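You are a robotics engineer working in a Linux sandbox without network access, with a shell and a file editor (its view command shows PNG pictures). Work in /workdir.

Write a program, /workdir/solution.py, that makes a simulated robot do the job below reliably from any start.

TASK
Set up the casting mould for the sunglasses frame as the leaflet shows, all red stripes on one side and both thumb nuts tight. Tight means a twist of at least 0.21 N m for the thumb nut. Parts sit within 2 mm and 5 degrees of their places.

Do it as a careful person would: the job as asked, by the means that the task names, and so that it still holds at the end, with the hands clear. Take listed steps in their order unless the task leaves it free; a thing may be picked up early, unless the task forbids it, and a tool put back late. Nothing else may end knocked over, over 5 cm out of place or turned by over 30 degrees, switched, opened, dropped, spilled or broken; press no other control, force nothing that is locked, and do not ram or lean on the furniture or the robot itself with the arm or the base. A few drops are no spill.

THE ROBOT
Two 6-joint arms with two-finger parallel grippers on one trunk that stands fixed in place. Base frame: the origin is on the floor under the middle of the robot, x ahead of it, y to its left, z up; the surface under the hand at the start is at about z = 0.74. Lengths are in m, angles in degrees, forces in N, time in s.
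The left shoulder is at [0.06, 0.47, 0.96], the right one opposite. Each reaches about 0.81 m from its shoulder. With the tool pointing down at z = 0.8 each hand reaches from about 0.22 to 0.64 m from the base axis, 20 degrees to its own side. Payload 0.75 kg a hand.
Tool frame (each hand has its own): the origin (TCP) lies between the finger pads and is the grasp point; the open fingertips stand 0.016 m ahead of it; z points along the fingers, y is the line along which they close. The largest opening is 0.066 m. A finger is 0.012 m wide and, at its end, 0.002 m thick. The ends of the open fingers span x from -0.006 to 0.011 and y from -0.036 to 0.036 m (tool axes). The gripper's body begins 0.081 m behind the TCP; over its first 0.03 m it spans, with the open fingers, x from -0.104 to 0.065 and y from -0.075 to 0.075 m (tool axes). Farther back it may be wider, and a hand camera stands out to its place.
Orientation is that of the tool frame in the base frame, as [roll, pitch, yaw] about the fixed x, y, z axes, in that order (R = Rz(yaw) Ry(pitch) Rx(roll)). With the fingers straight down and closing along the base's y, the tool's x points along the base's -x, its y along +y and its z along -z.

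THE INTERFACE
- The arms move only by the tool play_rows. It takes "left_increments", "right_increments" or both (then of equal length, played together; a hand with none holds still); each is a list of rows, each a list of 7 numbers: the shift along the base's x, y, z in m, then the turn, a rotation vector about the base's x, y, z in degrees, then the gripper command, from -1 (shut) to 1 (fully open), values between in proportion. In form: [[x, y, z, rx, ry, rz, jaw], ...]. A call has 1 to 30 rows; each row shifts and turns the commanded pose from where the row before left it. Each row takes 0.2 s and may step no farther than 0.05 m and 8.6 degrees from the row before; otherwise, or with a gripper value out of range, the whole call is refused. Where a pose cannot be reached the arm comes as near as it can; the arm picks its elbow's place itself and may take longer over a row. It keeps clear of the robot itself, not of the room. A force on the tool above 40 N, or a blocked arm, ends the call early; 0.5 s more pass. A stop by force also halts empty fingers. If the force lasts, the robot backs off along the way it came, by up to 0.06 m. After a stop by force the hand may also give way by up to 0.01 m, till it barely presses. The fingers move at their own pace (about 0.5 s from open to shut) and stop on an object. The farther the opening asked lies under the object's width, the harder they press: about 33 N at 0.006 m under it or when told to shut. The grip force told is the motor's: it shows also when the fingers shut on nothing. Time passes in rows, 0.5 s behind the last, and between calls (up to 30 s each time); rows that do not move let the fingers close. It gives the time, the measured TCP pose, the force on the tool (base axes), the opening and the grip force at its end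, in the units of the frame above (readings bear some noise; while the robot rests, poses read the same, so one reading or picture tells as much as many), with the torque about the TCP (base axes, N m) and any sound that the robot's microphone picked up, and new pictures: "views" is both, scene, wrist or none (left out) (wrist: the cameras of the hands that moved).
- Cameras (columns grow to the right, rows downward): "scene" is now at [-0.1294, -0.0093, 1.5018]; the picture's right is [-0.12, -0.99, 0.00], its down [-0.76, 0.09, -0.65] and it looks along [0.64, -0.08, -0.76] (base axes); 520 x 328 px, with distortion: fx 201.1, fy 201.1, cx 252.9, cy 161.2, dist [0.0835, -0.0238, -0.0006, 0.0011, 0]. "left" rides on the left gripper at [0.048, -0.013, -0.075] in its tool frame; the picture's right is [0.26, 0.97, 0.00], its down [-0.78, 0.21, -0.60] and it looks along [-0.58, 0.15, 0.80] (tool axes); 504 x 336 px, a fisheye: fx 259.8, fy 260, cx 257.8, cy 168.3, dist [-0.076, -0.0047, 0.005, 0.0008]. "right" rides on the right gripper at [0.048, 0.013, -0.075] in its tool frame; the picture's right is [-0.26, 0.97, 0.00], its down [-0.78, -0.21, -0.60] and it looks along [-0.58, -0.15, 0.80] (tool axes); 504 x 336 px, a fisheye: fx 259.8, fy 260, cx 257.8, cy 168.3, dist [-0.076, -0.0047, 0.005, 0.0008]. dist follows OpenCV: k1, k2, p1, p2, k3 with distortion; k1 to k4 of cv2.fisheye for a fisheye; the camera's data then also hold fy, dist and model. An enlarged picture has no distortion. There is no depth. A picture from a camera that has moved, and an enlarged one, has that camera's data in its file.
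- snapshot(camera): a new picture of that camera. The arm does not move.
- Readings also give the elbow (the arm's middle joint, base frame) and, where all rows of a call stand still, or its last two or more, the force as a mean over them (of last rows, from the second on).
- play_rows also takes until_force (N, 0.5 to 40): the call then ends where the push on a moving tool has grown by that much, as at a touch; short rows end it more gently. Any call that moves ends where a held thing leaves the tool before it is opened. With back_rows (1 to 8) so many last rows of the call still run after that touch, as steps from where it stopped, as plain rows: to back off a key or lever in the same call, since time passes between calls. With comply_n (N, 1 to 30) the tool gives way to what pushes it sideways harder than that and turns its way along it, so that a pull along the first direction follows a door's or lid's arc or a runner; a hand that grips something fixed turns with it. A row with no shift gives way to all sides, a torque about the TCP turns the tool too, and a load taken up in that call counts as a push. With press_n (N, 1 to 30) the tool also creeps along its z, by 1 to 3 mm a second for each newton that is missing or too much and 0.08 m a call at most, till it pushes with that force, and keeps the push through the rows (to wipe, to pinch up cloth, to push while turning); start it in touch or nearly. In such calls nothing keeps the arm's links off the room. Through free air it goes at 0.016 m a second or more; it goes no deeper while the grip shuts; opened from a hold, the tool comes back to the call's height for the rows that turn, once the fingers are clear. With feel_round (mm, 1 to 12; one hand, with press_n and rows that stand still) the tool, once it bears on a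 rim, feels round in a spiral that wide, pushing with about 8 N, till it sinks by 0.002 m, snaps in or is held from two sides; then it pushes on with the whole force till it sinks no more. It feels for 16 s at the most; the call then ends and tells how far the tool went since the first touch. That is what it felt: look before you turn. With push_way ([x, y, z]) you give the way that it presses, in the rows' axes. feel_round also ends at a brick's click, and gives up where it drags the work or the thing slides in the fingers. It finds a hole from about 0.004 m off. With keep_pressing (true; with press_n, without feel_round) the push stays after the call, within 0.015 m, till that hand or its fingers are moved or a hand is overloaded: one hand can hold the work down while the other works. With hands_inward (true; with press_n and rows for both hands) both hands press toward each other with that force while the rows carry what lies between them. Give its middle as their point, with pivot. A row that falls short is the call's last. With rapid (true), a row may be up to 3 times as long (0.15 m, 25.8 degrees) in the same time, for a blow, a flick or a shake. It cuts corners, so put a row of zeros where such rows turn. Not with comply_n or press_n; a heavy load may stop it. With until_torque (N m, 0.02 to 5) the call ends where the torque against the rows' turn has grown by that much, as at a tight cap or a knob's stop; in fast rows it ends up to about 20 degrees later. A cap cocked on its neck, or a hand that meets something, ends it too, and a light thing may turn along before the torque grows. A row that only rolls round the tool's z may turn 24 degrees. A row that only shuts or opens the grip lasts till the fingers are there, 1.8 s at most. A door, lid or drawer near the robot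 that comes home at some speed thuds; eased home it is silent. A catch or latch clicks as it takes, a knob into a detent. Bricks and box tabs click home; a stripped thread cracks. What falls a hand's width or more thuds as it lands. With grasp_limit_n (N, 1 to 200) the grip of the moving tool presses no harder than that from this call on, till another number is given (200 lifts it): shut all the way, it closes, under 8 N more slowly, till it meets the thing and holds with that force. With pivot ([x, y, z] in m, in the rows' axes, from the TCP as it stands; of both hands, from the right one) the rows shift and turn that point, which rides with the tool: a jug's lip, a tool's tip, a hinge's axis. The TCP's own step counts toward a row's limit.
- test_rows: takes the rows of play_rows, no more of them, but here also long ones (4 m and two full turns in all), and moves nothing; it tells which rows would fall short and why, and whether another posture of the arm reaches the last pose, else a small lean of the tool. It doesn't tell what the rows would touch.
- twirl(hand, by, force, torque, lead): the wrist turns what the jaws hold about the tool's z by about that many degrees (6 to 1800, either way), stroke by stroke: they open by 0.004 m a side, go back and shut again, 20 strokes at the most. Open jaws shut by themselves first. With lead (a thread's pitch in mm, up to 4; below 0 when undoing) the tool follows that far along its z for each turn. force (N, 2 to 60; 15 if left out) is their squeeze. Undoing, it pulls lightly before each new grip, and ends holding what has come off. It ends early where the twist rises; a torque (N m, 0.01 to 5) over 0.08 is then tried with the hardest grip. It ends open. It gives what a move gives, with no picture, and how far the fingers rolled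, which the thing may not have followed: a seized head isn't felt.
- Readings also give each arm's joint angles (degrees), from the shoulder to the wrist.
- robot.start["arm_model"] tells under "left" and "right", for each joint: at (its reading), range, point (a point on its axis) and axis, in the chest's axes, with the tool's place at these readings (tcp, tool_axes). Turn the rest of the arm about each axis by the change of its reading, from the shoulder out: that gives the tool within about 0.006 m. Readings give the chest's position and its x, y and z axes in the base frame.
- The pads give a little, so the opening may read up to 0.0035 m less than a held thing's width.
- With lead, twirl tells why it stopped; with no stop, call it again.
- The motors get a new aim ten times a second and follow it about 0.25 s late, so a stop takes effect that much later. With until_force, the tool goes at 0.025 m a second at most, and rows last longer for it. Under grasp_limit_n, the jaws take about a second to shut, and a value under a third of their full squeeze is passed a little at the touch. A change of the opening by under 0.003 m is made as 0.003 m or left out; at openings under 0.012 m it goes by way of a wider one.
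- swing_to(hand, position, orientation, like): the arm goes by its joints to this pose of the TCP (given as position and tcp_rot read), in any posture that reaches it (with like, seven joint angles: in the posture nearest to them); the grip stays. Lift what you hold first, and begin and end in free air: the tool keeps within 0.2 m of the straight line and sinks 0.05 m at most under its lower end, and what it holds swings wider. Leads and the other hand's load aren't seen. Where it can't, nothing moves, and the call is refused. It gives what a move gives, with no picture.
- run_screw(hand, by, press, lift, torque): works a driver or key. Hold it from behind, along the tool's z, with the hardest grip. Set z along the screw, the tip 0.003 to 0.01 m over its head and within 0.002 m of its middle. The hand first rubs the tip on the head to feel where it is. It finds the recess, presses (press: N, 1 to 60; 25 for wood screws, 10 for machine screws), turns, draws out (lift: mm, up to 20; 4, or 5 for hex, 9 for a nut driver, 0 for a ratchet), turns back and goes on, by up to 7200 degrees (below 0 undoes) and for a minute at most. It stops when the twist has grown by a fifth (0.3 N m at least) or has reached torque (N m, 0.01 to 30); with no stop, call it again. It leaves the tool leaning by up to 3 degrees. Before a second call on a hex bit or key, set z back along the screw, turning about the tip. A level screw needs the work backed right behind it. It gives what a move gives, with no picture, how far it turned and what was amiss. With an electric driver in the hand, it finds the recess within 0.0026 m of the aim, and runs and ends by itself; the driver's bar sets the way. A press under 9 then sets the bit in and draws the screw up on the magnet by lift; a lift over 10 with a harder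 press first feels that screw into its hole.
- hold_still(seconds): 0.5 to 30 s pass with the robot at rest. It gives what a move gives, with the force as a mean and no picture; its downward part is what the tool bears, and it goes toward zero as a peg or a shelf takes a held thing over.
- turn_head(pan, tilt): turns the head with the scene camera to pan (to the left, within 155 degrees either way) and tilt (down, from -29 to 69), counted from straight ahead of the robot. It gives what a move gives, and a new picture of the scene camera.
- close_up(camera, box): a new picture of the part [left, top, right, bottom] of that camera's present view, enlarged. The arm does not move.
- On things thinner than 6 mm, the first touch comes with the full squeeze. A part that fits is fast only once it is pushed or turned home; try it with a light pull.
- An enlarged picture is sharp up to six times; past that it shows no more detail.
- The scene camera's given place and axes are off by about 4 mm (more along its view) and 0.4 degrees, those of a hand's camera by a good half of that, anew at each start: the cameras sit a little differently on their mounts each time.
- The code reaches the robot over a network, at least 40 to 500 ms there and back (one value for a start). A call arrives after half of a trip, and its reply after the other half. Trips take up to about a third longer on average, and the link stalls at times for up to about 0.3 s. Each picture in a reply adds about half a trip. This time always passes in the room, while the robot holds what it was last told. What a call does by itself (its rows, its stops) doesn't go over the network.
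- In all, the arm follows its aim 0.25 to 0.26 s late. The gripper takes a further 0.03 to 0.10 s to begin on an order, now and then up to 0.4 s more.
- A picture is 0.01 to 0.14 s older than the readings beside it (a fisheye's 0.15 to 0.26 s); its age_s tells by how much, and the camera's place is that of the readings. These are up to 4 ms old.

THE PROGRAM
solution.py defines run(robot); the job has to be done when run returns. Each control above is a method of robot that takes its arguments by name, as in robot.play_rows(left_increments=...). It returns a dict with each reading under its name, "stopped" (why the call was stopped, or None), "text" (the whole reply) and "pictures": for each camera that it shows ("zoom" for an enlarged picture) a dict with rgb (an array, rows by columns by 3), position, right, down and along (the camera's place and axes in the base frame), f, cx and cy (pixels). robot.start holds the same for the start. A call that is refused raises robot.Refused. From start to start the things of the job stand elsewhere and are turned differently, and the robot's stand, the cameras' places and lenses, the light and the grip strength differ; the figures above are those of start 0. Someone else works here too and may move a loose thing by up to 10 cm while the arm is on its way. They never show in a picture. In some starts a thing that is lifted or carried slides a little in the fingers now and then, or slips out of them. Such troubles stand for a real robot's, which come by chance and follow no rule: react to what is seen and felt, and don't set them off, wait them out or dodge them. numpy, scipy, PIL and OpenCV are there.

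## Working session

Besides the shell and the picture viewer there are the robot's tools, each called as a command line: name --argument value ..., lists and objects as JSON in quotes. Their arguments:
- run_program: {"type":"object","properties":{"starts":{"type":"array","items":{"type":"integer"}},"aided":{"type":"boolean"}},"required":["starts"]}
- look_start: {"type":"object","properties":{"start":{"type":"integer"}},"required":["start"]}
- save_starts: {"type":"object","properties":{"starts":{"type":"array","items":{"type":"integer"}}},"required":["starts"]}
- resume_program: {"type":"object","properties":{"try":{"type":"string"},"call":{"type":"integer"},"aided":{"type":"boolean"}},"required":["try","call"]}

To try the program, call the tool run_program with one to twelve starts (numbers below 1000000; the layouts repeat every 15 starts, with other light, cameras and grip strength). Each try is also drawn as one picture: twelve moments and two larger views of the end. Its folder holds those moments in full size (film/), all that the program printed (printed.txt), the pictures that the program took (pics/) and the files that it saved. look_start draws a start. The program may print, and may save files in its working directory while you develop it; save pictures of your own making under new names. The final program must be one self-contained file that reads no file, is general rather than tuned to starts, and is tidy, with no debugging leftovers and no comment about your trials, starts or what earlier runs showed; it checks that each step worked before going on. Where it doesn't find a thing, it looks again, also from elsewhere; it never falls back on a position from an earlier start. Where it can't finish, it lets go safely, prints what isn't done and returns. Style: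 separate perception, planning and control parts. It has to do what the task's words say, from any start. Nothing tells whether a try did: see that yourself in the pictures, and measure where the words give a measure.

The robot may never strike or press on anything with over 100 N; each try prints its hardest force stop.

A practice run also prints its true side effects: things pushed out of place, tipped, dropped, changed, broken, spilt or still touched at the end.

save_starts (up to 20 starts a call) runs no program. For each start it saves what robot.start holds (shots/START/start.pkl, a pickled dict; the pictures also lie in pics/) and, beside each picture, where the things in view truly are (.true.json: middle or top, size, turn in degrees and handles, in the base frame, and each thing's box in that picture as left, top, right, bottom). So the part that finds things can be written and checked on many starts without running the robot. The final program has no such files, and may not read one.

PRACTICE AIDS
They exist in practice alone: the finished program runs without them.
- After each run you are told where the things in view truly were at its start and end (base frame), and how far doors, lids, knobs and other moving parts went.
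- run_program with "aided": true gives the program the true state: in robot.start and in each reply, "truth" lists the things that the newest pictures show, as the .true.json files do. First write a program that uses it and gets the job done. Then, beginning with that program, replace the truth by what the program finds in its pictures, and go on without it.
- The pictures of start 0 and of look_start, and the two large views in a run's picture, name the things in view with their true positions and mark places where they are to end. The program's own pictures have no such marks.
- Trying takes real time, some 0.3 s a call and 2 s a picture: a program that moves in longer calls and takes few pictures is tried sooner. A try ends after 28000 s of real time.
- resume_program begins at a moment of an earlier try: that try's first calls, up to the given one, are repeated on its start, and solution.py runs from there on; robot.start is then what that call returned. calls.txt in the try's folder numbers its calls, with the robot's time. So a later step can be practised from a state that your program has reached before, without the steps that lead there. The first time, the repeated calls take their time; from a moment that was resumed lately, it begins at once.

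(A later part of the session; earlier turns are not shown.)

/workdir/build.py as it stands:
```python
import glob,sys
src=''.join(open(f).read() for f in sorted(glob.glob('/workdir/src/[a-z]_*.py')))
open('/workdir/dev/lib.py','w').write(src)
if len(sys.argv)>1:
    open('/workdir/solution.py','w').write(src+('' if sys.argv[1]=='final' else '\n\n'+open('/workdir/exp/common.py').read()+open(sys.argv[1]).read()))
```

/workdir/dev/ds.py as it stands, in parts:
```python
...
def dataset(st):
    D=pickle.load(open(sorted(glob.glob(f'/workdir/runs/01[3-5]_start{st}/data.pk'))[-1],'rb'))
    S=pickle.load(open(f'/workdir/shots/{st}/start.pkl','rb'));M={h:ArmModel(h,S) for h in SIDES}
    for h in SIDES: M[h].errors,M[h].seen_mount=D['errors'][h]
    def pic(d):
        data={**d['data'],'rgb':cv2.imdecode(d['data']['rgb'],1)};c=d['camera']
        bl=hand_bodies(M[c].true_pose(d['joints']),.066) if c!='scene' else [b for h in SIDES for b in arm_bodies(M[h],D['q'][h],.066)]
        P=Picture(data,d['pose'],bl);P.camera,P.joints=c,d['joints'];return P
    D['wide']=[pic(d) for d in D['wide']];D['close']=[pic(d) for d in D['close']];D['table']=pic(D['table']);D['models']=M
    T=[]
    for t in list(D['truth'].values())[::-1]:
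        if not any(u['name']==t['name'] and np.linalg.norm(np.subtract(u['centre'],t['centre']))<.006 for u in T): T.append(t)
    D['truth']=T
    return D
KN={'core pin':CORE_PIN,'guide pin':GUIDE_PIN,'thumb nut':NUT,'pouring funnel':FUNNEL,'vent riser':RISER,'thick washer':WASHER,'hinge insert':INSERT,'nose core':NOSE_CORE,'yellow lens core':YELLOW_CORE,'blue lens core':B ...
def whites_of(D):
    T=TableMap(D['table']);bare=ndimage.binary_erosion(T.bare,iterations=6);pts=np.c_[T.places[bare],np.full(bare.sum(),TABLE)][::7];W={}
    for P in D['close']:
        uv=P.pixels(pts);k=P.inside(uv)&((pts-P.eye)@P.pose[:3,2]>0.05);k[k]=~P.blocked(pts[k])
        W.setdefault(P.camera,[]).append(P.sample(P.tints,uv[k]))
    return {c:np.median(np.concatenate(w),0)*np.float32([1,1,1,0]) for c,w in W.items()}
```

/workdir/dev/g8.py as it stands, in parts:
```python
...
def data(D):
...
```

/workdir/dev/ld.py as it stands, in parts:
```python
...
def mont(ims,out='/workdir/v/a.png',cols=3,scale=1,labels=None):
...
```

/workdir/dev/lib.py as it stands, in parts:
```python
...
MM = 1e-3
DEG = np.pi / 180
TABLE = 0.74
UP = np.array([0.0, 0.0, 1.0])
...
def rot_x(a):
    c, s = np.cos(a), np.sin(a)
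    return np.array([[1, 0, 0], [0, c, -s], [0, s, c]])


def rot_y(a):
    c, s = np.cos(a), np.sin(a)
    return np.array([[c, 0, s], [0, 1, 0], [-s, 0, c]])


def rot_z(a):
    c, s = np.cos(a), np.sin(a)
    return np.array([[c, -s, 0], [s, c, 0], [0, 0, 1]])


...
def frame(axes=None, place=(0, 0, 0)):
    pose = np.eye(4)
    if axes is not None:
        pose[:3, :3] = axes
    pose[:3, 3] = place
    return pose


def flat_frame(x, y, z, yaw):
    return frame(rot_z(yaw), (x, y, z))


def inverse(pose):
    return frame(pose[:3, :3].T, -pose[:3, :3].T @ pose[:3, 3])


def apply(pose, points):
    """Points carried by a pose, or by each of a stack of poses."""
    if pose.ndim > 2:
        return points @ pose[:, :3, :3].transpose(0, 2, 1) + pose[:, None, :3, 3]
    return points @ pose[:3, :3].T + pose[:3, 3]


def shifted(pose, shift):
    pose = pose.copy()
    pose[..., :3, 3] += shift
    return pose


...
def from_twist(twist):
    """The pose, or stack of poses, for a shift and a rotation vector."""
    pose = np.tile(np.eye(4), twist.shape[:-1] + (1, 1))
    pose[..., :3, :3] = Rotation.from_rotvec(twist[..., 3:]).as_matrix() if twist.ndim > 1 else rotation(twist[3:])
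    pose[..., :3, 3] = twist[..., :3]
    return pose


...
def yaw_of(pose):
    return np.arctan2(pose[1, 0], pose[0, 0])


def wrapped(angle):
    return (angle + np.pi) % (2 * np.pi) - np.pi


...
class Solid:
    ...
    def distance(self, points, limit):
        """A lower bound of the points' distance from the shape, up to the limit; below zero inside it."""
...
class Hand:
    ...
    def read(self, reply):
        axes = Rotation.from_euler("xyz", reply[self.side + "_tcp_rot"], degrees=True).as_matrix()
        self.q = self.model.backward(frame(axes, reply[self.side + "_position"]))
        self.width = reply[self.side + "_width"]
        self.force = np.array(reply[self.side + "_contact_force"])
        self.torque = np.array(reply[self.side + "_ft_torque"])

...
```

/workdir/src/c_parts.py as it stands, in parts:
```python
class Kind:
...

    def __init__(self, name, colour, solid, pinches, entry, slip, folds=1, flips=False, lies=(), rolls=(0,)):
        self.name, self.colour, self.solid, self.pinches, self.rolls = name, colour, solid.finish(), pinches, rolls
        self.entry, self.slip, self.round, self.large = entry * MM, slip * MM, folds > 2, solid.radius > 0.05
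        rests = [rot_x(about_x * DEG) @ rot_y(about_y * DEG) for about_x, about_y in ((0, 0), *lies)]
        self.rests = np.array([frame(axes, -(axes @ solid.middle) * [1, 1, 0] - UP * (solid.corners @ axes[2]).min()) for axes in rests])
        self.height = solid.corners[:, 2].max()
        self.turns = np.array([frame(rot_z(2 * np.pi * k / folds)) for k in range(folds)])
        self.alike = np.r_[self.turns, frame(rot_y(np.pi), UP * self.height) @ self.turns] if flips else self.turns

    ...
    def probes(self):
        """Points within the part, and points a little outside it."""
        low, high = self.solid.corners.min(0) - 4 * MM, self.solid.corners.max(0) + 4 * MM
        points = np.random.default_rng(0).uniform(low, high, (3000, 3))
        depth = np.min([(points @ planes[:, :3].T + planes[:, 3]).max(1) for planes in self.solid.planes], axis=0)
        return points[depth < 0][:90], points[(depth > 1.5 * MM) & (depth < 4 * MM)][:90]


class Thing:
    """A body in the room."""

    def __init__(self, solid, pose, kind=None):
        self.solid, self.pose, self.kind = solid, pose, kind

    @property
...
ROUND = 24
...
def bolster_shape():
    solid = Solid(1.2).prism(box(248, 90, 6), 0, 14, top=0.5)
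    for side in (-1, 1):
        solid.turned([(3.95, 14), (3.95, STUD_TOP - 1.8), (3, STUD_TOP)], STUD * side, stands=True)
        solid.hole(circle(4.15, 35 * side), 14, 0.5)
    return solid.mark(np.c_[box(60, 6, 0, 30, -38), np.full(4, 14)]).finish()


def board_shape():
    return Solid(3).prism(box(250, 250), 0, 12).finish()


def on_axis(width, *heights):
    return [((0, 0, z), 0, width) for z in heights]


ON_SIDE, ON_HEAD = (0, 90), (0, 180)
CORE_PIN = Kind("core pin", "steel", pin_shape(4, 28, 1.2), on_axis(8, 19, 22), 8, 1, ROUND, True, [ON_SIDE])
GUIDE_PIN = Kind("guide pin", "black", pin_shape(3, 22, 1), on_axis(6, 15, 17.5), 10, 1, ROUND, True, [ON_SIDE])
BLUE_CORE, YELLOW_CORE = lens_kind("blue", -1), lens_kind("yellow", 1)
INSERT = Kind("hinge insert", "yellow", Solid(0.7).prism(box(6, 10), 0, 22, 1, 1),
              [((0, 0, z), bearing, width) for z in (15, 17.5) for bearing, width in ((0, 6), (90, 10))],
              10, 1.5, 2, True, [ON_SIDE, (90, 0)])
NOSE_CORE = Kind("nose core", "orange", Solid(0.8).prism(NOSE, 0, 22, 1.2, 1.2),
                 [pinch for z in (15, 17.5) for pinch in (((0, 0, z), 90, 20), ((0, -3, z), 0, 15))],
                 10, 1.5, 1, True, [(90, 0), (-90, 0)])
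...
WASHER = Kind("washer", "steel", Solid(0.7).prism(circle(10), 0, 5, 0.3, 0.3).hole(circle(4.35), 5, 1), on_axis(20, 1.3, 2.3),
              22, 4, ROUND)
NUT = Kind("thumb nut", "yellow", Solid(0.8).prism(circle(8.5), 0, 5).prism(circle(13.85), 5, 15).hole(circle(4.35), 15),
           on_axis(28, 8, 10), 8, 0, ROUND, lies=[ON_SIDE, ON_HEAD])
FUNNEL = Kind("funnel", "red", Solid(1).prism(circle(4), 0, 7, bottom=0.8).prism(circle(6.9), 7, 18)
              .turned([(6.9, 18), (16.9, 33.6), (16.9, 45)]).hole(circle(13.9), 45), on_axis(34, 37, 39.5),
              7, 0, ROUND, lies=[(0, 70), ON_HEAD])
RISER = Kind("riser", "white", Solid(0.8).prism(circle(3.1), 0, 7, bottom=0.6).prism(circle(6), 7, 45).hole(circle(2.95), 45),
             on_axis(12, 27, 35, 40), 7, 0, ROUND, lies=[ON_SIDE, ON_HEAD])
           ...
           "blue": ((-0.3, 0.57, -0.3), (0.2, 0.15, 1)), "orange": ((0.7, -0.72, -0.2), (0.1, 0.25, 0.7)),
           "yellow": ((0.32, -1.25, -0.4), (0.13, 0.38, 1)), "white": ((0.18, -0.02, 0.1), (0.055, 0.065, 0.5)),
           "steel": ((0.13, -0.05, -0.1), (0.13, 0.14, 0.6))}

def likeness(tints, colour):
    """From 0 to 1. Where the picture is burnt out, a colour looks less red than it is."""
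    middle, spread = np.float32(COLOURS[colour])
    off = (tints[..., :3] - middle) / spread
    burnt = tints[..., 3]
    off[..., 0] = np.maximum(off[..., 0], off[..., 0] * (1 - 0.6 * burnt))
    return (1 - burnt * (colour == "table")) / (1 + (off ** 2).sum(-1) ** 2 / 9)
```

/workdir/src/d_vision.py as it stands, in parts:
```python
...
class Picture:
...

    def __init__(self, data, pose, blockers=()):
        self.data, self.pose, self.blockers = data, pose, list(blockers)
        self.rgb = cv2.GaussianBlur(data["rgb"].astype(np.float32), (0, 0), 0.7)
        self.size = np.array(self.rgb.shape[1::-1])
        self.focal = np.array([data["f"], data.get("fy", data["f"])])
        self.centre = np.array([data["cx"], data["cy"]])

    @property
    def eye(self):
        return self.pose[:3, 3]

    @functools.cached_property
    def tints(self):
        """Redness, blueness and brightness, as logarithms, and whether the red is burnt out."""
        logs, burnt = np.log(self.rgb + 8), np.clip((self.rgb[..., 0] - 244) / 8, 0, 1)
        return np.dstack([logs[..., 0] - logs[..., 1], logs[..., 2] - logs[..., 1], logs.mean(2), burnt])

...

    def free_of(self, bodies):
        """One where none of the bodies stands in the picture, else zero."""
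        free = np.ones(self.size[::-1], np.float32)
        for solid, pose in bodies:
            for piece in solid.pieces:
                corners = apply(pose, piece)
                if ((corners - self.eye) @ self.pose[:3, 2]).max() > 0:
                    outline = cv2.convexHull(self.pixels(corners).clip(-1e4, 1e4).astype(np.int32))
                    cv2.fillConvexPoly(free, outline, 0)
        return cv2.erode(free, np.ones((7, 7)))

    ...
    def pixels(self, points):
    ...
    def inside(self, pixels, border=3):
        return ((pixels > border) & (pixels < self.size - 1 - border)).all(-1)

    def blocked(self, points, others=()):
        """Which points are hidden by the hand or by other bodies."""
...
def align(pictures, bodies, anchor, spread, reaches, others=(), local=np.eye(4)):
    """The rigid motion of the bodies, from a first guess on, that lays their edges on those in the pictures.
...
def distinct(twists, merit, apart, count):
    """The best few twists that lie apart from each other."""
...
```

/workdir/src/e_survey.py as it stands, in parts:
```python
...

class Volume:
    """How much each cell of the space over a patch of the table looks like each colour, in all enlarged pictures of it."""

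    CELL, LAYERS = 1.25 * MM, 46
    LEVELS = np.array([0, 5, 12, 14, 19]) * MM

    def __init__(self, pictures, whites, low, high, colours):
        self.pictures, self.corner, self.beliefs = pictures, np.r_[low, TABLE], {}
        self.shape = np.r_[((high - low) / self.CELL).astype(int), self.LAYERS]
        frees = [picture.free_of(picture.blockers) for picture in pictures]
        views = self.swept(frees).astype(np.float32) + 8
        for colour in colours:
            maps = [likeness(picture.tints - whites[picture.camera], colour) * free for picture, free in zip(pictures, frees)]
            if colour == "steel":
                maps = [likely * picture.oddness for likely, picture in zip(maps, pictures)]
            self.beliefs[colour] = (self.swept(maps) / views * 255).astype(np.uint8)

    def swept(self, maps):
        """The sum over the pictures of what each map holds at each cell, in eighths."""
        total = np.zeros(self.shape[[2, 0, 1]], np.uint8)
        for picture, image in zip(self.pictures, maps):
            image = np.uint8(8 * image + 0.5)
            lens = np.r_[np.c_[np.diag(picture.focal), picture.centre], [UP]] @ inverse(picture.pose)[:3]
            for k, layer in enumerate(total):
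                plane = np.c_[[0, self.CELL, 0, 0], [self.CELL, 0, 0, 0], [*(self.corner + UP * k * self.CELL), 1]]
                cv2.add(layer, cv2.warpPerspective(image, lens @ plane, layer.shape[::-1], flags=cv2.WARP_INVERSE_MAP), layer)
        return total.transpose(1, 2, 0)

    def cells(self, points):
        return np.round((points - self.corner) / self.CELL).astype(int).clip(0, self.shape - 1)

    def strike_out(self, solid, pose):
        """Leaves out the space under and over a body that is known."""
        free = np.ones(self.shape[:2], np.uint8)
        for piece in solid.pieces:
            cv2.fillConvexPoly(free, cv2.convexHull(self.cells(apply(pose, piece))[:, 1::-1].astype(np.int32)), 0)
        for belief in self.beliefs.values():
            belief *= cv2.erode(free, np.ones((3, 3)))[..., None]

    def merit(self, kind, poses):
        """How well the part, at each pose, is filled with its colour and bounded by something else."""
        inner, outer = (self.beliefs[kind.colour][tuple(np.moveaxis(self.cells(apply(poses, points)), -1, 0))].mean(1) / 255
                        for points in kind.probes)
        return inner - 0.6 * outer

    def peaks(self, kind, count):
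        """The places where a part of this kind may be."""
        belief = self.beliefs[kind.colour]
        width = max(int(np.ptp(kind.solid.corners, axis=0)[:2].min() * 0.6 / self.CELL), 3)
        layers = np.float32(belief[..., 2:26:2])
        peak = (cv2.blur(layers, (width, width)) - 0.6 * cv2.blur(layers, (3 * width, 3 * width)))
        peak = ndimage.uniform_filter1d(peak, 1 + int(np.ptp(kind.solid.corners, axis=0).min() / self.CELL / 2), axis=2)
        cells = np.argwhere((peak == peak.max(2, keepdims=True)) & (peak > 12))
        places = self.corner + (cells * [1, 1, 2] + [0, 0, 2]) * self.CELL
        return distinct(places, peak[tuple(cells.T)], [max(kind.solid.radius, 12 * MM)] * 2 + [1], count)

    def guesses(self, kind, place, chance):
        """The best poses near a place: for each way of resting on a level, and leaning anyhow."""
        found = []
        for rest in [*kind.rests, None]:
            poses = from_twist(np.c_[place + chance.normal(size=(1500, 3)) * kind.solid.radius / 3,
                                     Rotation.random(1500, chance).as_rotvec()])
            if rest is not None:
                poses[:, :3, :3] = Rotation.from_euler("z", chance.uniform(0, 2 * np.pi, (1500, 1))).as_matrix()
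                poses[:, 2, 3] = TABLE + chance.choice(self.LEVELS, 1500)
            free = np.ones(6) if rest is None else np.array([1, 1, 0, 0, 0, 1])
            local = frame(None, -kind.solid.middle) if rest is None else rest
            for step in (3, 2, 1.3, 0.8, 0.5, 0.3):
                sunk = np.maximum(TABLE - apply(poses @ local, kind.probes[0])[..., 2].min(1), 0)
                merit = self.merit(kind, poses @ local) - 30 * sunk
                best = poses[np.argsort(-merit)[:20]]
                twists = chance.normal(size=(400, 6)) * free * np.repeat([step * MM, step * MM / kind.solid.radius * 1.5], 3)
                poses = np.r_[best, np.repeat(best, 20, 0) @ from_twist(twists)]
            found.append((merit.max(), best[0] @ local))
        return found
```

View /workdir/v/a.png

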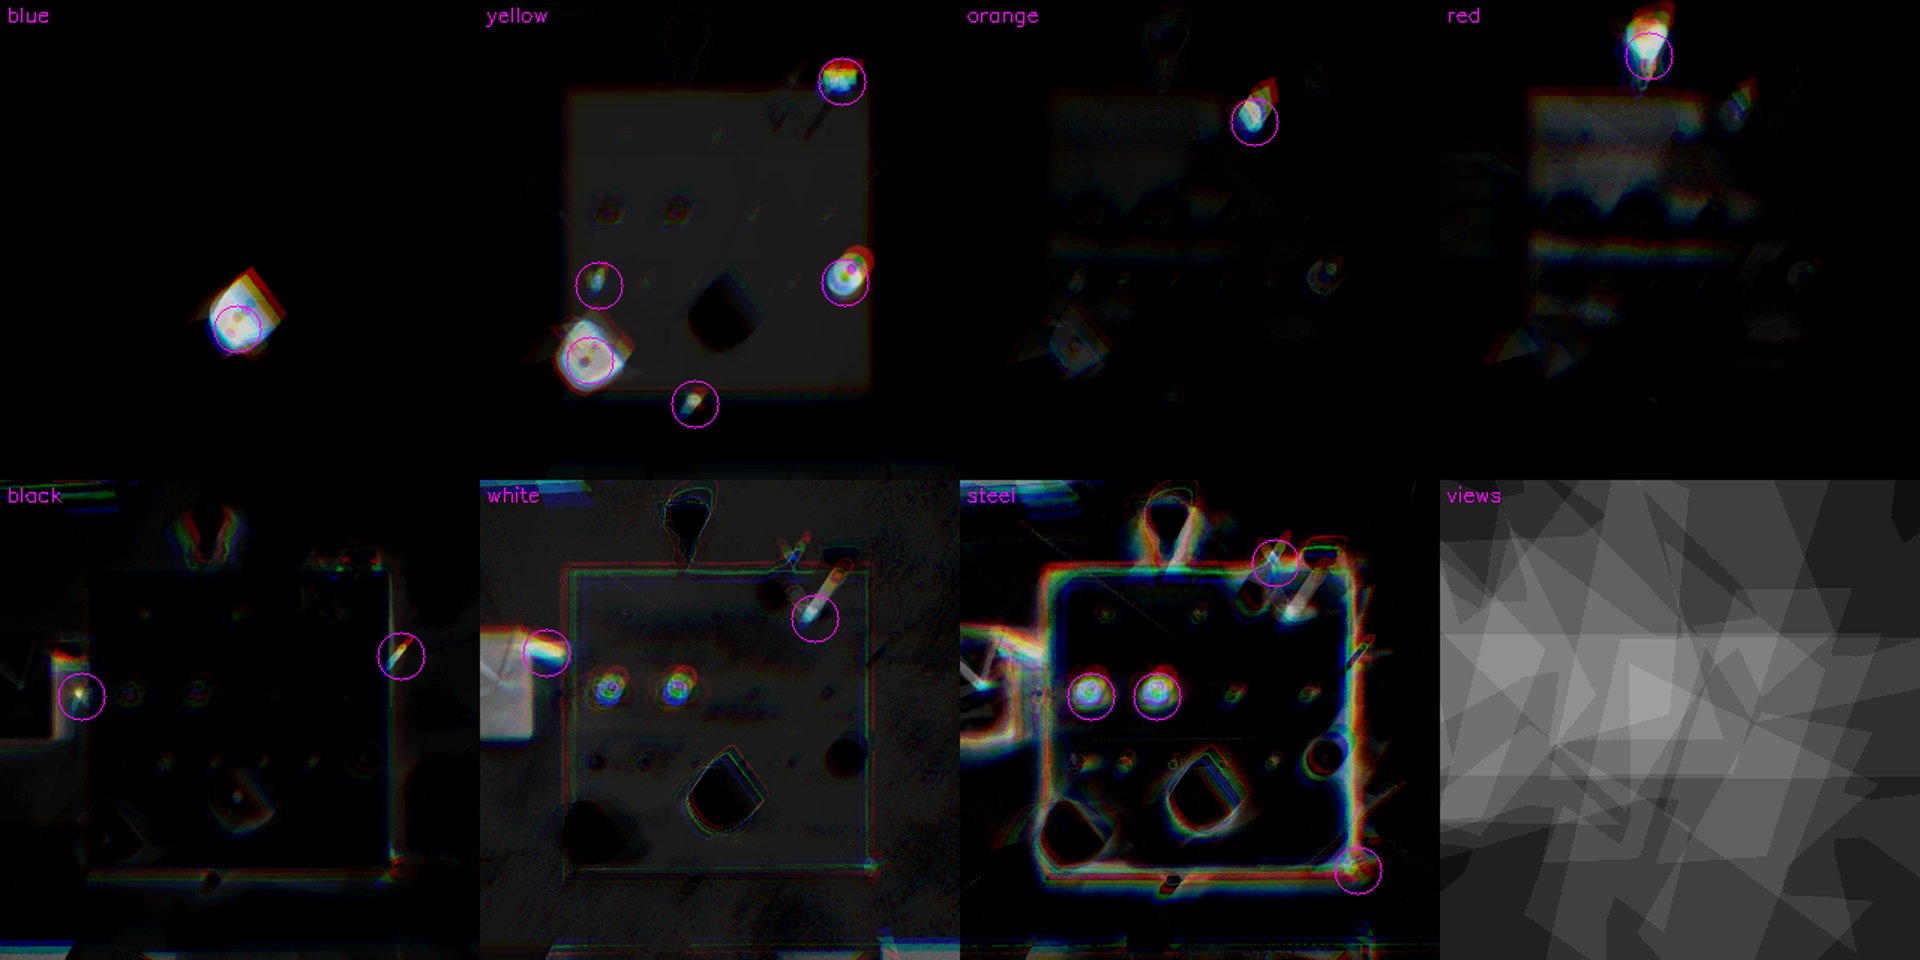

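```bash
cd /workdir/dev && cat >> ds.py <<'E'
def aligned_truth(D):
    """truth centres carried into the calibrated frame, by the right board"""
    known={0:(.499,-.325),1:(.449,-.375),2:(.449,-.325),3:(.554,-.325),5:(.499,-.325),6:(.449,-.375),7:(.499,-.325),8:(.499,-.325),9:(.499,-.325),11:(.549,-.375),12:(.549,-.375),13:(.477,-.326),14:(.449,-.325),4:(.449,-.325),10:(.449,-.375)}
    b=D['boards'][0];yaw=wrapped(4*yaw_of(b))/4
    M=flat_frame(*b[:2,3],0,yaw)@frame(None,(*-np.array(known[D['st']%15]),0))
    return [dict(t,centre=apply(M,np.array(t['centre']))) for t in D['truth'] if t['name'] in KN]
E
sed -i "s/    D\['truth'\]=T/    D['truth']=T;D['st']=st/" ds.py
cat > d5.py <<'E'
from ds import *
import sys
ims=[]
for st in (0,1,2,5,6,8,12,13):
    D=dataset(st)
    for t in aligned_truth(D):
        if t['name']=='core pin':
            row=[];c=t['centre'];print(st,c,t['tilt'])
            for P in D['close'][::-1]:
                uv=P.pixels(c)
                if P.inside(uv,10) and not P.blocked(c[None])[0]:
                    s=P.focal[0]/np.linalg.norm(P.eye-c)*.025
                    row.append(cv2.resize(cv2.getRectSubPix(P.data['rgb'],(int(2*s),int(2*s)),tuple(map(float,uv))),(120,120),interpolation=cv2.INTER_CUBIC))
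            ims+=(row+[np.zeros((120,120,3),np.uint8)]*8)[:8]
mont(ims,cols=16)
E
python3 d5.py
```

```text
0 [ 0.628 -0.306  0.754] 0
0 [ 0.543 -0.456  0.754] 0
1 [ 0.383 -0.506  0.752] 45
1 [ 0.483 -0.506  0.751] 48
2 [ 0.585 -0.373  0.754] 0
2 [ 0.417 -0.428  0.759] 0
5 [ 0.566 -0.45   0.754] 0
5 [ 0.471 -0.382  0.759] 0
6 [ 0.587 -0.435  0.754] 0
6 [ 0.33  -0.505  0.751] 48
8 [ 0.555 -0.457  0.751] 49
8 [ 0.364 -0.22   0.754] 0
12 [ 0.514 -0.476  0.759] 0
12 [ 0.514 -0.435  0.759] 0
13 [ 0.444 -0.423  0.759] 0
13 [ 0.63  -0.227  0.754] 0
```

View /workdir/v/a.png

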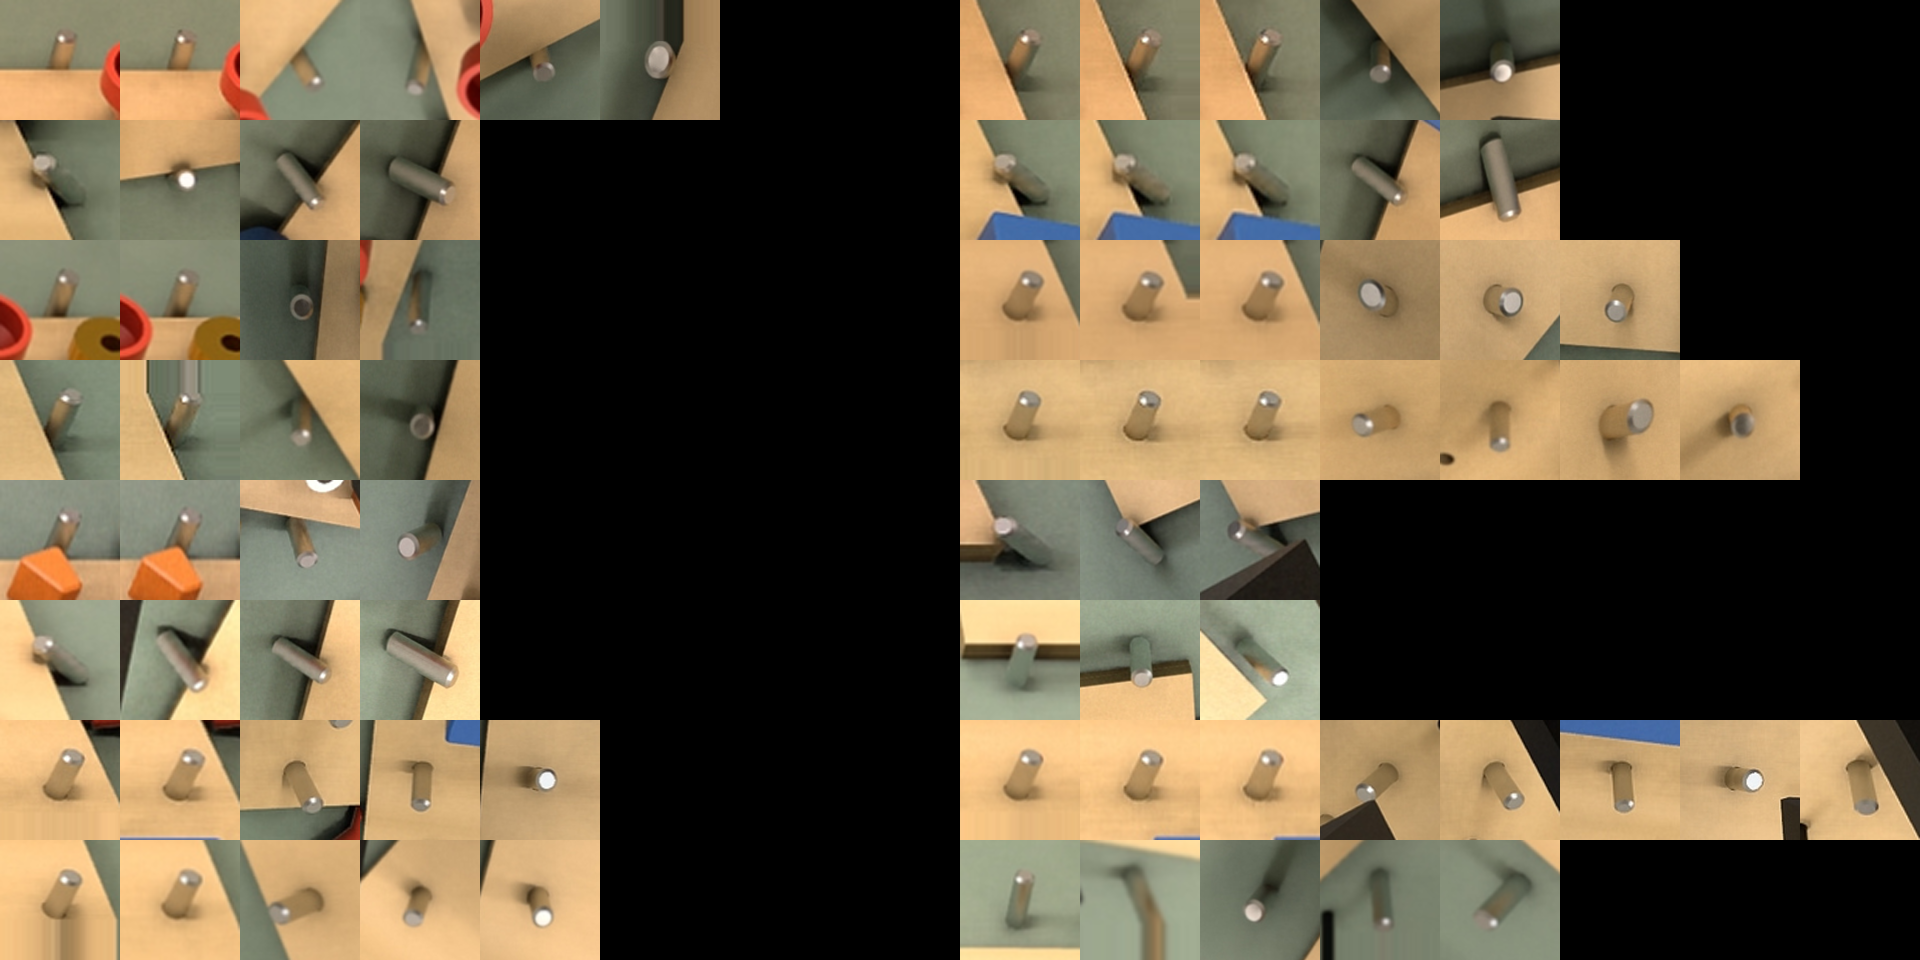

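```bash
cd /workdir && python3 - <<'E'
s=open('src/c_parts.py').read()
s=s.replace('''"yellow": ((0.32, -1.25, -0.4), (0.13, 0.38, 1)), "white": ((0.18, -0.02, 0.1), (0.055, 0.065, 0.5)),
           "steel": ((0.13, -0.05, -0.1), (0.13, 0.14, 0.6))}''','''"yellow": ((0.32, -1.25, -0.4), (0.13, 0.36, 1)), "pale": ((0.17, 0.02, 0.1), (0.05, 0.065, 0.7))}''')
s=s.replace('"steel"','"pale"').replace('"white"','"pale"')
s=s.replace('''    off = (tints[..., :3] - middle) / spread
    burnt = tints[..., 3]
    off[..., 0] = np.maximum(off[..., 0], off[..., 0] * (1 - 0.6 * burnt))
    return (1 - burnt * (colour == "table")) / (1 + (off ** 2).sum(-1) ** 2 / 9)''','''    off, burnt = tints[..., :3] - middle, tints[..., 3]
    off[..., 0] += np.clip(-off[..., 0], 0, 0.15 * burnt)
    return (1 - burnt * (colour == "table")) / (1 + (off ** 2 @ spread ** -2) ** 2 / 9)''')
s=s.replace('''        return points[depth < 0][:90], points[(depth > 1.5 * MM) & (depth < 4 * MM)][:90]
''','''        shows = points[:, 2] > self.height - self.cap
        return points[shows & (depth < 0)][:60], points[shows & (depth > 1.5 * MM) & (depth < 4 * MM)][:60]
''').replace('(3000, 3)','(6000, 3)')
s=s.replace("lies=(), rolls=(0,)):","lies=(), rolls=(0,), cap=99):").replace("        self.height = solid.corners[:, 2].max()\n","        self.height, self.cap = solid.corners[:, 2].max(), cap * MM\n")
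s=s.replace("on_axis(8, 19, 22), 8, 1, ROUND, True, [ON_SIDE])","on_axis(8, 19, 22), 8, 1, ROUND, True, [ON_SIDE], cap=3)")
s=s.replace('''        rests = [rot_x(about_x * DEG) @ rot_y(about_y * DEG) for about_x, about_y in ((0, 0), *lies)]
        self.rests = np.array([frame(axes, -(axes @ solid.middle) * [1, 1, 0] - UP * (solid.corners @ axes[2]).min()) for axes in rests])
''','''        rests = [rot_x(about_x * DEG) @ rot_y(about_y * DEG) for about_x, about_y in ((0, 0), *lies)]
        self.rests = np.array([frame(axes, -(axes @ solid.middle) * [1, 1, 0] - UP * (solid.corners @ axes[2]).min()) for axes in rests])
''')
open('src/c_parts.py','w').write(s)
s=open('src/d_vision.py').read()
a=s.index('    @property\n    def oddness');b=s.index('    def free_of')
s=s[:a]+s[b:]
open('src/d_vision.py','w').write(s)
s=open('src/e_survey.py').read()
s=s[:s.index('class Volume')]+'''class Volume:
    """How much each cell of the space over a patch of the table looks like a colour, in the enlarged pictures of it."""

    CELL, LAYERS = 1.25 * MM, 64

    def __init__(self, pictures, whites, low, high, colour, known):
        self.corner, self.shape = np.r_[low, TABLE], np.r_[((high - low) / self.CELL).astype(int), self.LAYERS]
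        alike = [thing.body for thing in known if colour in thing.colours]
        total = np.zeros((self.LAYERS, *self.shape[:2], 2), np.uint8)
        for picture in pictures:
            free = picture.free_of(picture.blockers + alike)
            image = np.uint8(10 * np.dstack([free * likeness(picture.tints - whites[picture.camera], colour), free]) + 0.5)
            lens = np.r_[np.c_[np.diag(picture.focal), picture.centre], [UP]] @ inverse(picture.pose)[:3]
            for k, layer in enumerate(total):
                plane = np.c_[[0, self.CELL, 0, 0], [self.CELL, 0, 0, 0], [*(self.corner + UP * k * self.CELL), 1]]
                cv2.add(layer, cv2.warpPerspective(image, lens @ plane, layer.shape[1::-1], flags=cv2.WARP_INVERSE_MAP), layer)
        self.belief = np.dstack([layer[..., 0] / (layer[..., 1] + np.float32(8)) for layer in total])
        self.floor = np.full(self.shape[:2], TABLE)
        for thing in known:
            self.floor[self.under(thing.solid.pieces[:1], thing.pose)] = apply(thing.pose, thing.solid.pieces[0])[:, 2].max()

    def cells(self, points):
        return tuple(np.moveaxis(((points - self.corner) / self.CELL + 0.5).astype(int).clip(0, self.shape - 1), -1, 0))

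    def under(self, pieces, pose):
        covered = np.zeros(self.shape[:2], np.uint8)
        for piece in pieces:
            outline = np.round((apply(pose, piece) - self.corner)[:, 1::-1] / self.CELL).astype(np.int32)
            cv2.fillConvexPoly(covered, cv2.convexHull(outline), 1)
        return covered > 0

    def strike_out(self, thing):
        """Leaves out the space under and over a thing that is known."""
        self.belief[ndimage.binary_dilation(self.under(thing.solid.pieces, thing.pose))] = 0

    def merit(self, kind, poses):
        """How well the part, at each pose, is filled with its colour and bounded by something else."""
        inner, outer = (self.belief[self.cells(apply(poses, points))].mean(1) for points in kind.probes)
        return inner - 0.6 * outer

    def peaks(self, kind, count):
        """The places where a part of this kind may be."""
        sizes = np.ptp(kind.probes[0], axis=0)
        width = max(int(sizes[:2].min() * 0.7 / self.CELL), 3)
        layers = np.ascontiguousarray(self.belief[..., 2::2])
        peak = cv2.blur(layers, (width, width)) - 0.6 * cv2.blur(layers, (3 * width, 3 * width))
        heights = TABLE + self.CELL * np.arange(2, self.LAYERS, 2) - self.floor[..., None]
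        peak *= (heights > 1 * MM) & (heights < kind.height + 10 * MM)
        cells = np.argwhere((peak == peak.max(2, keepdims=True)) & (peak > 0.06))
        places = self.corner + (cells * [1, 1, 2] + [0, 0, 2]) * self.CELL
        return distinct(places, peak[tuple(cells.T)], [max(kind.solid.radius, 10 * MM)] * 2 + [1], count)

    def settled(self, kind, poses, lifts):
        points = apply(poses, kind.solid.cloud[::len(kind.solid.cloud) // 70])
        floors = self.floor[self.cells(points)[:2]]
        return shifted(poses, UP * (lifts * (floors.min(1) > TABLE) - (points[..., 2] - floors).min(1))[:, None])

    def guesses(self, kind, place, chance):
        """Poses near a place that suit the colours, for each way of resting and for leaning anyhow, with their merits."""
        seeds = [(rot_z(yaw) @ rest[:3, :3], lift, 0) for k, rest in enumerate(kind.rests)
                 for lift in (0, -7 * MM, 7 * MM)[:1 + 2 * (k == 0)]
                 for yaw in np.arange(0, 360, 360 if kind.round and abs(rest[2, 2]) > 0.99 else 30) * DEG]
        seeds += [(axes, 0, 1) for axes in Rotation.random(60, chance).as_matrix()]
        axes, lifts, leans = map(np.array, zip(*seeds))
        centres, tries = np.tile(place, (len(seeds), 1)), 24
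        for step in (1, 0.7, 0.5, 0.35, 0.25, 0.15, 0.1):
            jolts = chance.normal(size=(len(seeds), tries, 6)) * step * (np.arange(tries) > 0)[:, None]
            jolts[..., 3:5] *= leans[:, None, None]
            poses = from_twist((jolts * np.repeat([0.3 * kind.solid.radius, 0.2], 3)).reshape(-1, 6))
            poses[:, :3, :3] = poses[:, :3, :3] @ np.repeat(axes, tries, 0)
            poses[:, :3, 3] += np.repeat(centres, tries, 0) - poses[:, :3, :3] @ kind.probes[0].mean(0)
            poses = self.settled(kind, poses, np.repeat(lifts, tries))
            merits = self.merit(kind, poses).reshape(-1, tries)
            best = poses[merits.argmax(1) + tries * np.arange(len(seeds))]
            axes, centres = best[:, :3, :3], apply(best, kind.probes[0].mean(0)[None])[:, 0]
        return best, merits.max(1) - 0.04 * leans


def apart(kind, pose, others):
    """How far a part at one pose is from being at each of the others, by its farthest point."""
    ends = kind.solid.middle + kind.solid.radius * np.r_[np.eye(3), -np.eye(3)][2::3 if kind.round else 1]
    alike = kind.alike[::ROUND] if kind.round else kind.alike
    return np.linalg.norm(apply(others, ends)[:, None] - apply(pose @ alike, ends), axis=-1).max(-1).min(-1)


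def pick_out(kind, count, volume, pictures, known, chance):
    """The parts of one kind that the pictures show best."""
    places = volume.peaks(kind, count + (6 if kind.colour == "pale" else 2))
    guesses = [volume.guesses(kind, place, chance) for place in places]
    best = sorted((merits.max() for _, merits in guesses), reverse=True)[:count]
    options = []
    for place, (poses, merits) in zip(places, guesses):
        views = [picture for picture in pictures if picture.inside(picture.pixels(place)) and not picture.blocked(place[None])[0]]
        near = [thing.body for thing in known if thing.solid.distance(apply(inverse(thing.pose), place[None]), 0.04) < 0.04]
        merits[merits < max(0.4 * best[-1], merits.max() - 0.13)] = -np.inf
        for _ in range(24 if kind.cap < kind.height else 8):
            if np.isfinite(merits).any() and len(views) > 1:
                pose, merit = poses[merits.argmax()], merits.max()
                merits[apart(kind, pose, poses) < 3.5 * MM] = -np.inf
                match = align(views, [(kind.solid, pose)], frame(None, apply(pose, kind.solid.middle)),
                              np.repeat([2 * MM, 8 * DEG], 3), (12, 7, 4, 2), near)
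                pose = match.motion @ pose
                options.append((match.support + 0.5 * volume.merit(kind, pose[None])[0], pose, match.support, merit, match.count))
    return options
'''
open('src/e_survey.py','w').write(s)
s=open('src/c_parts.py').read()
s=s.replace('''    def __init__(self, solid, pose, kind=None):
        self.solid, self.pose, self.kind = solid, pose, kind
''','''    def __init__(self, solid, pose, kind=None, colours=()):
        self.solid, self.pose, self.kind = solid, pose, kind
        self.colours = [kind.colour] + ["pale"] * (kind.colour == "grey") if kind else colours
''')
open('src/c_parts.py','w').write(s)
E
python3 build.py; cd dev; cat > d6.py <<'E'
from ds import *
import sys,time
cv2.setNumThreads(1)
def go(st):
    D=dataset(st);W=whites_of(D);c=D['boards'][0][:2,3];TR=aligned_truth(D);ch=np.random.default_rng(0)
    known=[Thing(board_shape(),D['boards'][0]),Thing(bolster_shape(),D['bolster'],colours=['pale','red'])]
    V={};found=[];t0=time.time();out=[];ims=[]
    for K,n in ((BLUE_CORE,1),(YELLOW_CORE,1),(NUT,2),(INSERT,2),(FUNNEL,1),(NOSE_CORE,1),(GUIDE_PIN,2),(WASHER,2),(RISER,2),(CORE_PIN,2)):
        t=time.time()
        if K.colour not in V: V={K.colour:Volume(D['close'],W,c-.2,c+.2,K.colour,known)}
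        v=V[K.colour]
        for f in found: v.strike_out(f)
        o=sorted(pick_out(K,n,v,D['close'],known+found,ch),key=lambda o:-o[0]);N=len(o)
        for k in range(n+1):
            if not o: break
            s,p,sup,m,cnt=o[0];T=Thing(K.solid,p,K);o=[a for a in o if np.linalg.norm(apply(a[1],K.solid.middle)-T.middle)>min(K.solid.radius*1.2,.02)]
            tr=[u for u in TR if KN[u['name']] is K];u=min(tr,key=lambda u:np.linalg.norm(u['centre']-T.middle)) if tr else None
            tilt=np.arccos(abs(p[2,2]) if len(K.alike)>len(K.turns) else p[2,2])/DEG
            out.append('%d %-9s %s score %.2f sup %.2f col %.2f n%d tilt %.0f'%(st,K.name[:9],'-' if k<n else 'x',s,sup,m,cnt,tilt)+(' | %d d %s'%(u['tilt'],((T.middle-u['centre'])/MM).round(1)) if u else '')+(' [%d %.1fs]'%(N,time.time()-t) if k==0 else ''))
            if k<n: found.append(T)
    out.append('%d total %.0f'%(st,time.time()-t0))
    pickle.dump([(f.kind.name,f.pose) for f in found],open(f'found{st}.pk','wb'))
    return '\n'.join(out)
if __name__=='__main__':
    from multiprocessing import Pool
    for r in Pool(2).imap(go,map(int,sys.argv[1:])): print(r)
E
OMP_NUM_THREADS=1 python3 d6.py 6 1
```

```text
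6 blue lens - score 0.89 sup 0.66 col 0.52 n1149 tilt 0 | 0 d [ 0.8 -0.5 -0.5] [24 1.4s]
6 blue lens x score 0.59 sup 0.35 col 0.53 n886 tilt 51 | 0 d [-7.8 -1.3 20.3]
6 yellow le - score 0.88 sup 0.68 col 0.41 n692 tilt 0 | 0 d [-0.8  0.2 -0.1] [24 1.4s]
6 yellow le x score 0.47 sup 0.30 col 0.34 n1571 tilt 72 | 0 d [  62.5 -207.7   17.3]
6 thumb nut - score 1.03 sup 0.76 col 0.54 n399 tilt 49 | 49 d [-0.2 -0.1  0.9] [32 1.2s]
6 thumb nut - score 1.01 sup 0.79 col 0.46 n622 tilt 2 | 0 d [-0.  -0.4  0.3]
6 hinge ins - score 0.92 sup 0.76 col 0.35 n432 tilt 0 | 0 d [-0.4 -0.2  0.3] [32 1.2s]
6 hinge ins - score 0.87 sup 0.68 col 0.41 n275 tilt 1 | 0 d [-0.2 -0.3  0.6]
6 hinge ins x score 0.70 sup 0.60 col 0.34 n88 tilt 90 | 0 d [-78.6  21.3  -0.3]
6 funnel    - score 1.03 sup 0.76 col 0.50 n625 tilt 71 | 70 d [-0.2 -0.3  0.7] [24 1.5s]
6 funnel    x score 0.54 sup 0.30 col 0.54 n828 tilt 80 | 70 d [21.5  4.3 -5.8]
6 nose core - score 1.01 sup 0.77 col 0.51 n435 tilt 1 | 0 d [-0.4  0.   0.3] [24 1.3s]
6 guide pin - score 0.92 sup 0.67 col 0.43 n474 tilt 1 | 0 d [0.3 0.3 0. ] [28 1.4s]
6 guide pin - score 0.91 sup 0.70 col 0.48 n207 tilt 1 | 0 d [-0.1  0.5  0.6]
6 guide pin x score 0.67 sup 0.51 col 0.35 n393 tilt 78 | 0 d [32.2 12.6 -6.5]
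6 washer    - score 0.96 sup 0.71 col 0.48 n1315 tilt 1 | 0 d [-0.2  0.   0.9] [64 3.0s]
6 washer    - score 0.95 sup 0.72 col 0.46 n1336 tilt 0 | 0 d [-0.2  0.4  0.8]
6 washer    x score 0.66 sup 0.39 col 0.54 n1016 tilt 94 | 0 d [ 39.4  49.8 -13.4]
6 riser     - score 0.98 sup 0.75 col 0.47 n648 tilt 0 | 0 d [-0.3 -0.   1.6] [50 1.5s]
6 riser     - score 0.97 sup 0.72 col 0.52 n1079 tilt 58 | 59 d [-0.2  0.5  0.2]
6 riser     x score 0.63 sup 0.51 col 0.26 n110 tilt 46 | 59 d [143.8   1.4   1. ]
6 core pin  - score 0.97 sup 0.72 col 0.48 n230 tilt 1 | 0 d [-0.2  0.   0.7] [131 3.0s]
6 core pin  - score 0.94 sup 0.73 col 0.37 n177 tilt 48 | 48 d [-0.5 -0.9  0. ]
6 core pin  x score 0.76 sup 0.60 col 0.32 n116 tilt 27 | 0 d [ 72.1 188.2   0.3]
6 total 17
1 blue lens - score 0.96 sup 0.71 col 0.54 n1677 tilt 0 | 0 d [-0.3  0.6  0.3] [24 1.5s]
1 yellow le - score 0.87 sup 0.66 col 0.44 n1102 tilt 0 | 0 d [0.5 0.1 0.1] [24 1.6s]
1 yellow le x score 0.39 sup 0.26 col 0.31 n1710 tilt 9 | 0 d [ 203.3 -221.7   -3.6]
1 thumb nut - score 0.96 sup 0.75 col 0.49 n604 tilt 1 | 0 d [-0.6  0.2  1.4] [32 1.3s]
1 thumb nut - score 0.95 sup 0.77 col 0.46 n775 tilt 1 | 0 d [-0.9  0.1  1.7]
1 thumb nut x score 0.53 sup 0.35 col 0.31 n1212 tilt 110 | 0 d [-95.5 195.5  -5. ]
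1 hinge ins - score 0.95 sup 0.65 col 0.59 n623 tilt 89 | 90 d [0.5 0.1 0.3] [32 1.4s]
1 hinge ins - score 0.87 sup 0.66 col 0.45 n465 tilt 0 | 0 d [-0.3  0.1  0.3]
1 hinge ins x score 0.57 sup 0.47 col 0.34 n153 tilt 6 | 90 d [ 108.8 -193.     8.1]
1 funnel    - score 0.98 sup 0.73 col 0.47 n757 tilt 0 | 0 d [-1.1 -0.1  1.8] [16 1.3s]
1 nose core - score 0.95 sup 0.67 col 0.57 n610 tilt 1 | 0 d [ 0.  -0.2  0.3] [16 1.2s]
1 guide pin - score 0.87 sup 0.75 col 0.29 n182 tilt 2 | 0 d [-0.   0.1 -0.7] [31 1.4s]
1 guide pin - score 0.80 sup 0.64 col 0.31 n238 tilt 3 | 0 d [-0.2  0.4  0.5]
1 guide pin x score 0.61 sup 0.46 col 0.37 n214 tilt 44 | 0 d [  58.6 -109.5  -10. ]
1 washer    - score 0.87 sup 0.64 col 0.44 n327 tilt 135 | 0 d [146.1  40.7 -11.6] [64 1.8s]
1 washer    - score 0.84 sup 0.62 col 0.43 n448 tilt 137 | 0 d [147.1  72.7 -11.7]
1 washer    x score 0.82 sup 0.60 col 0.43 n410 tilt 137 | 0 d [146.7  53.1 -11.7]
1 riser     - score 0.95 sup 0.72 col 0.47 n390 tilt 1 | 0 d [-0.5  0.5  1.5] [64 2.0s]
1 riser     - score 0.87 sup 0.63 col 0.50 n708 tilt 1 | 0 d [-0.   0.4  1.3]
1 riser     x score 0.81 sup 0.63 col 0.45 n191 tilt 91 | 0 d [ 86.8  28.6 -24.5]
1 core pin  - score 0.95 sup 0.73 col 0.48 n312 tilt 47 | 48 d [ 0.1 -0.   1.1] [154 2.7s]
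1 core pin  - score 0.92 sup 0.60 col 0.54 n190 tilt 81 | 48 d [142.3 288.9  -1.9]
1 core pin  x score 0.92 sup 0.61 col 0.63 n189 tilt 71 | 48 d [141.5 270.7  -1.6]
1 total 16
```

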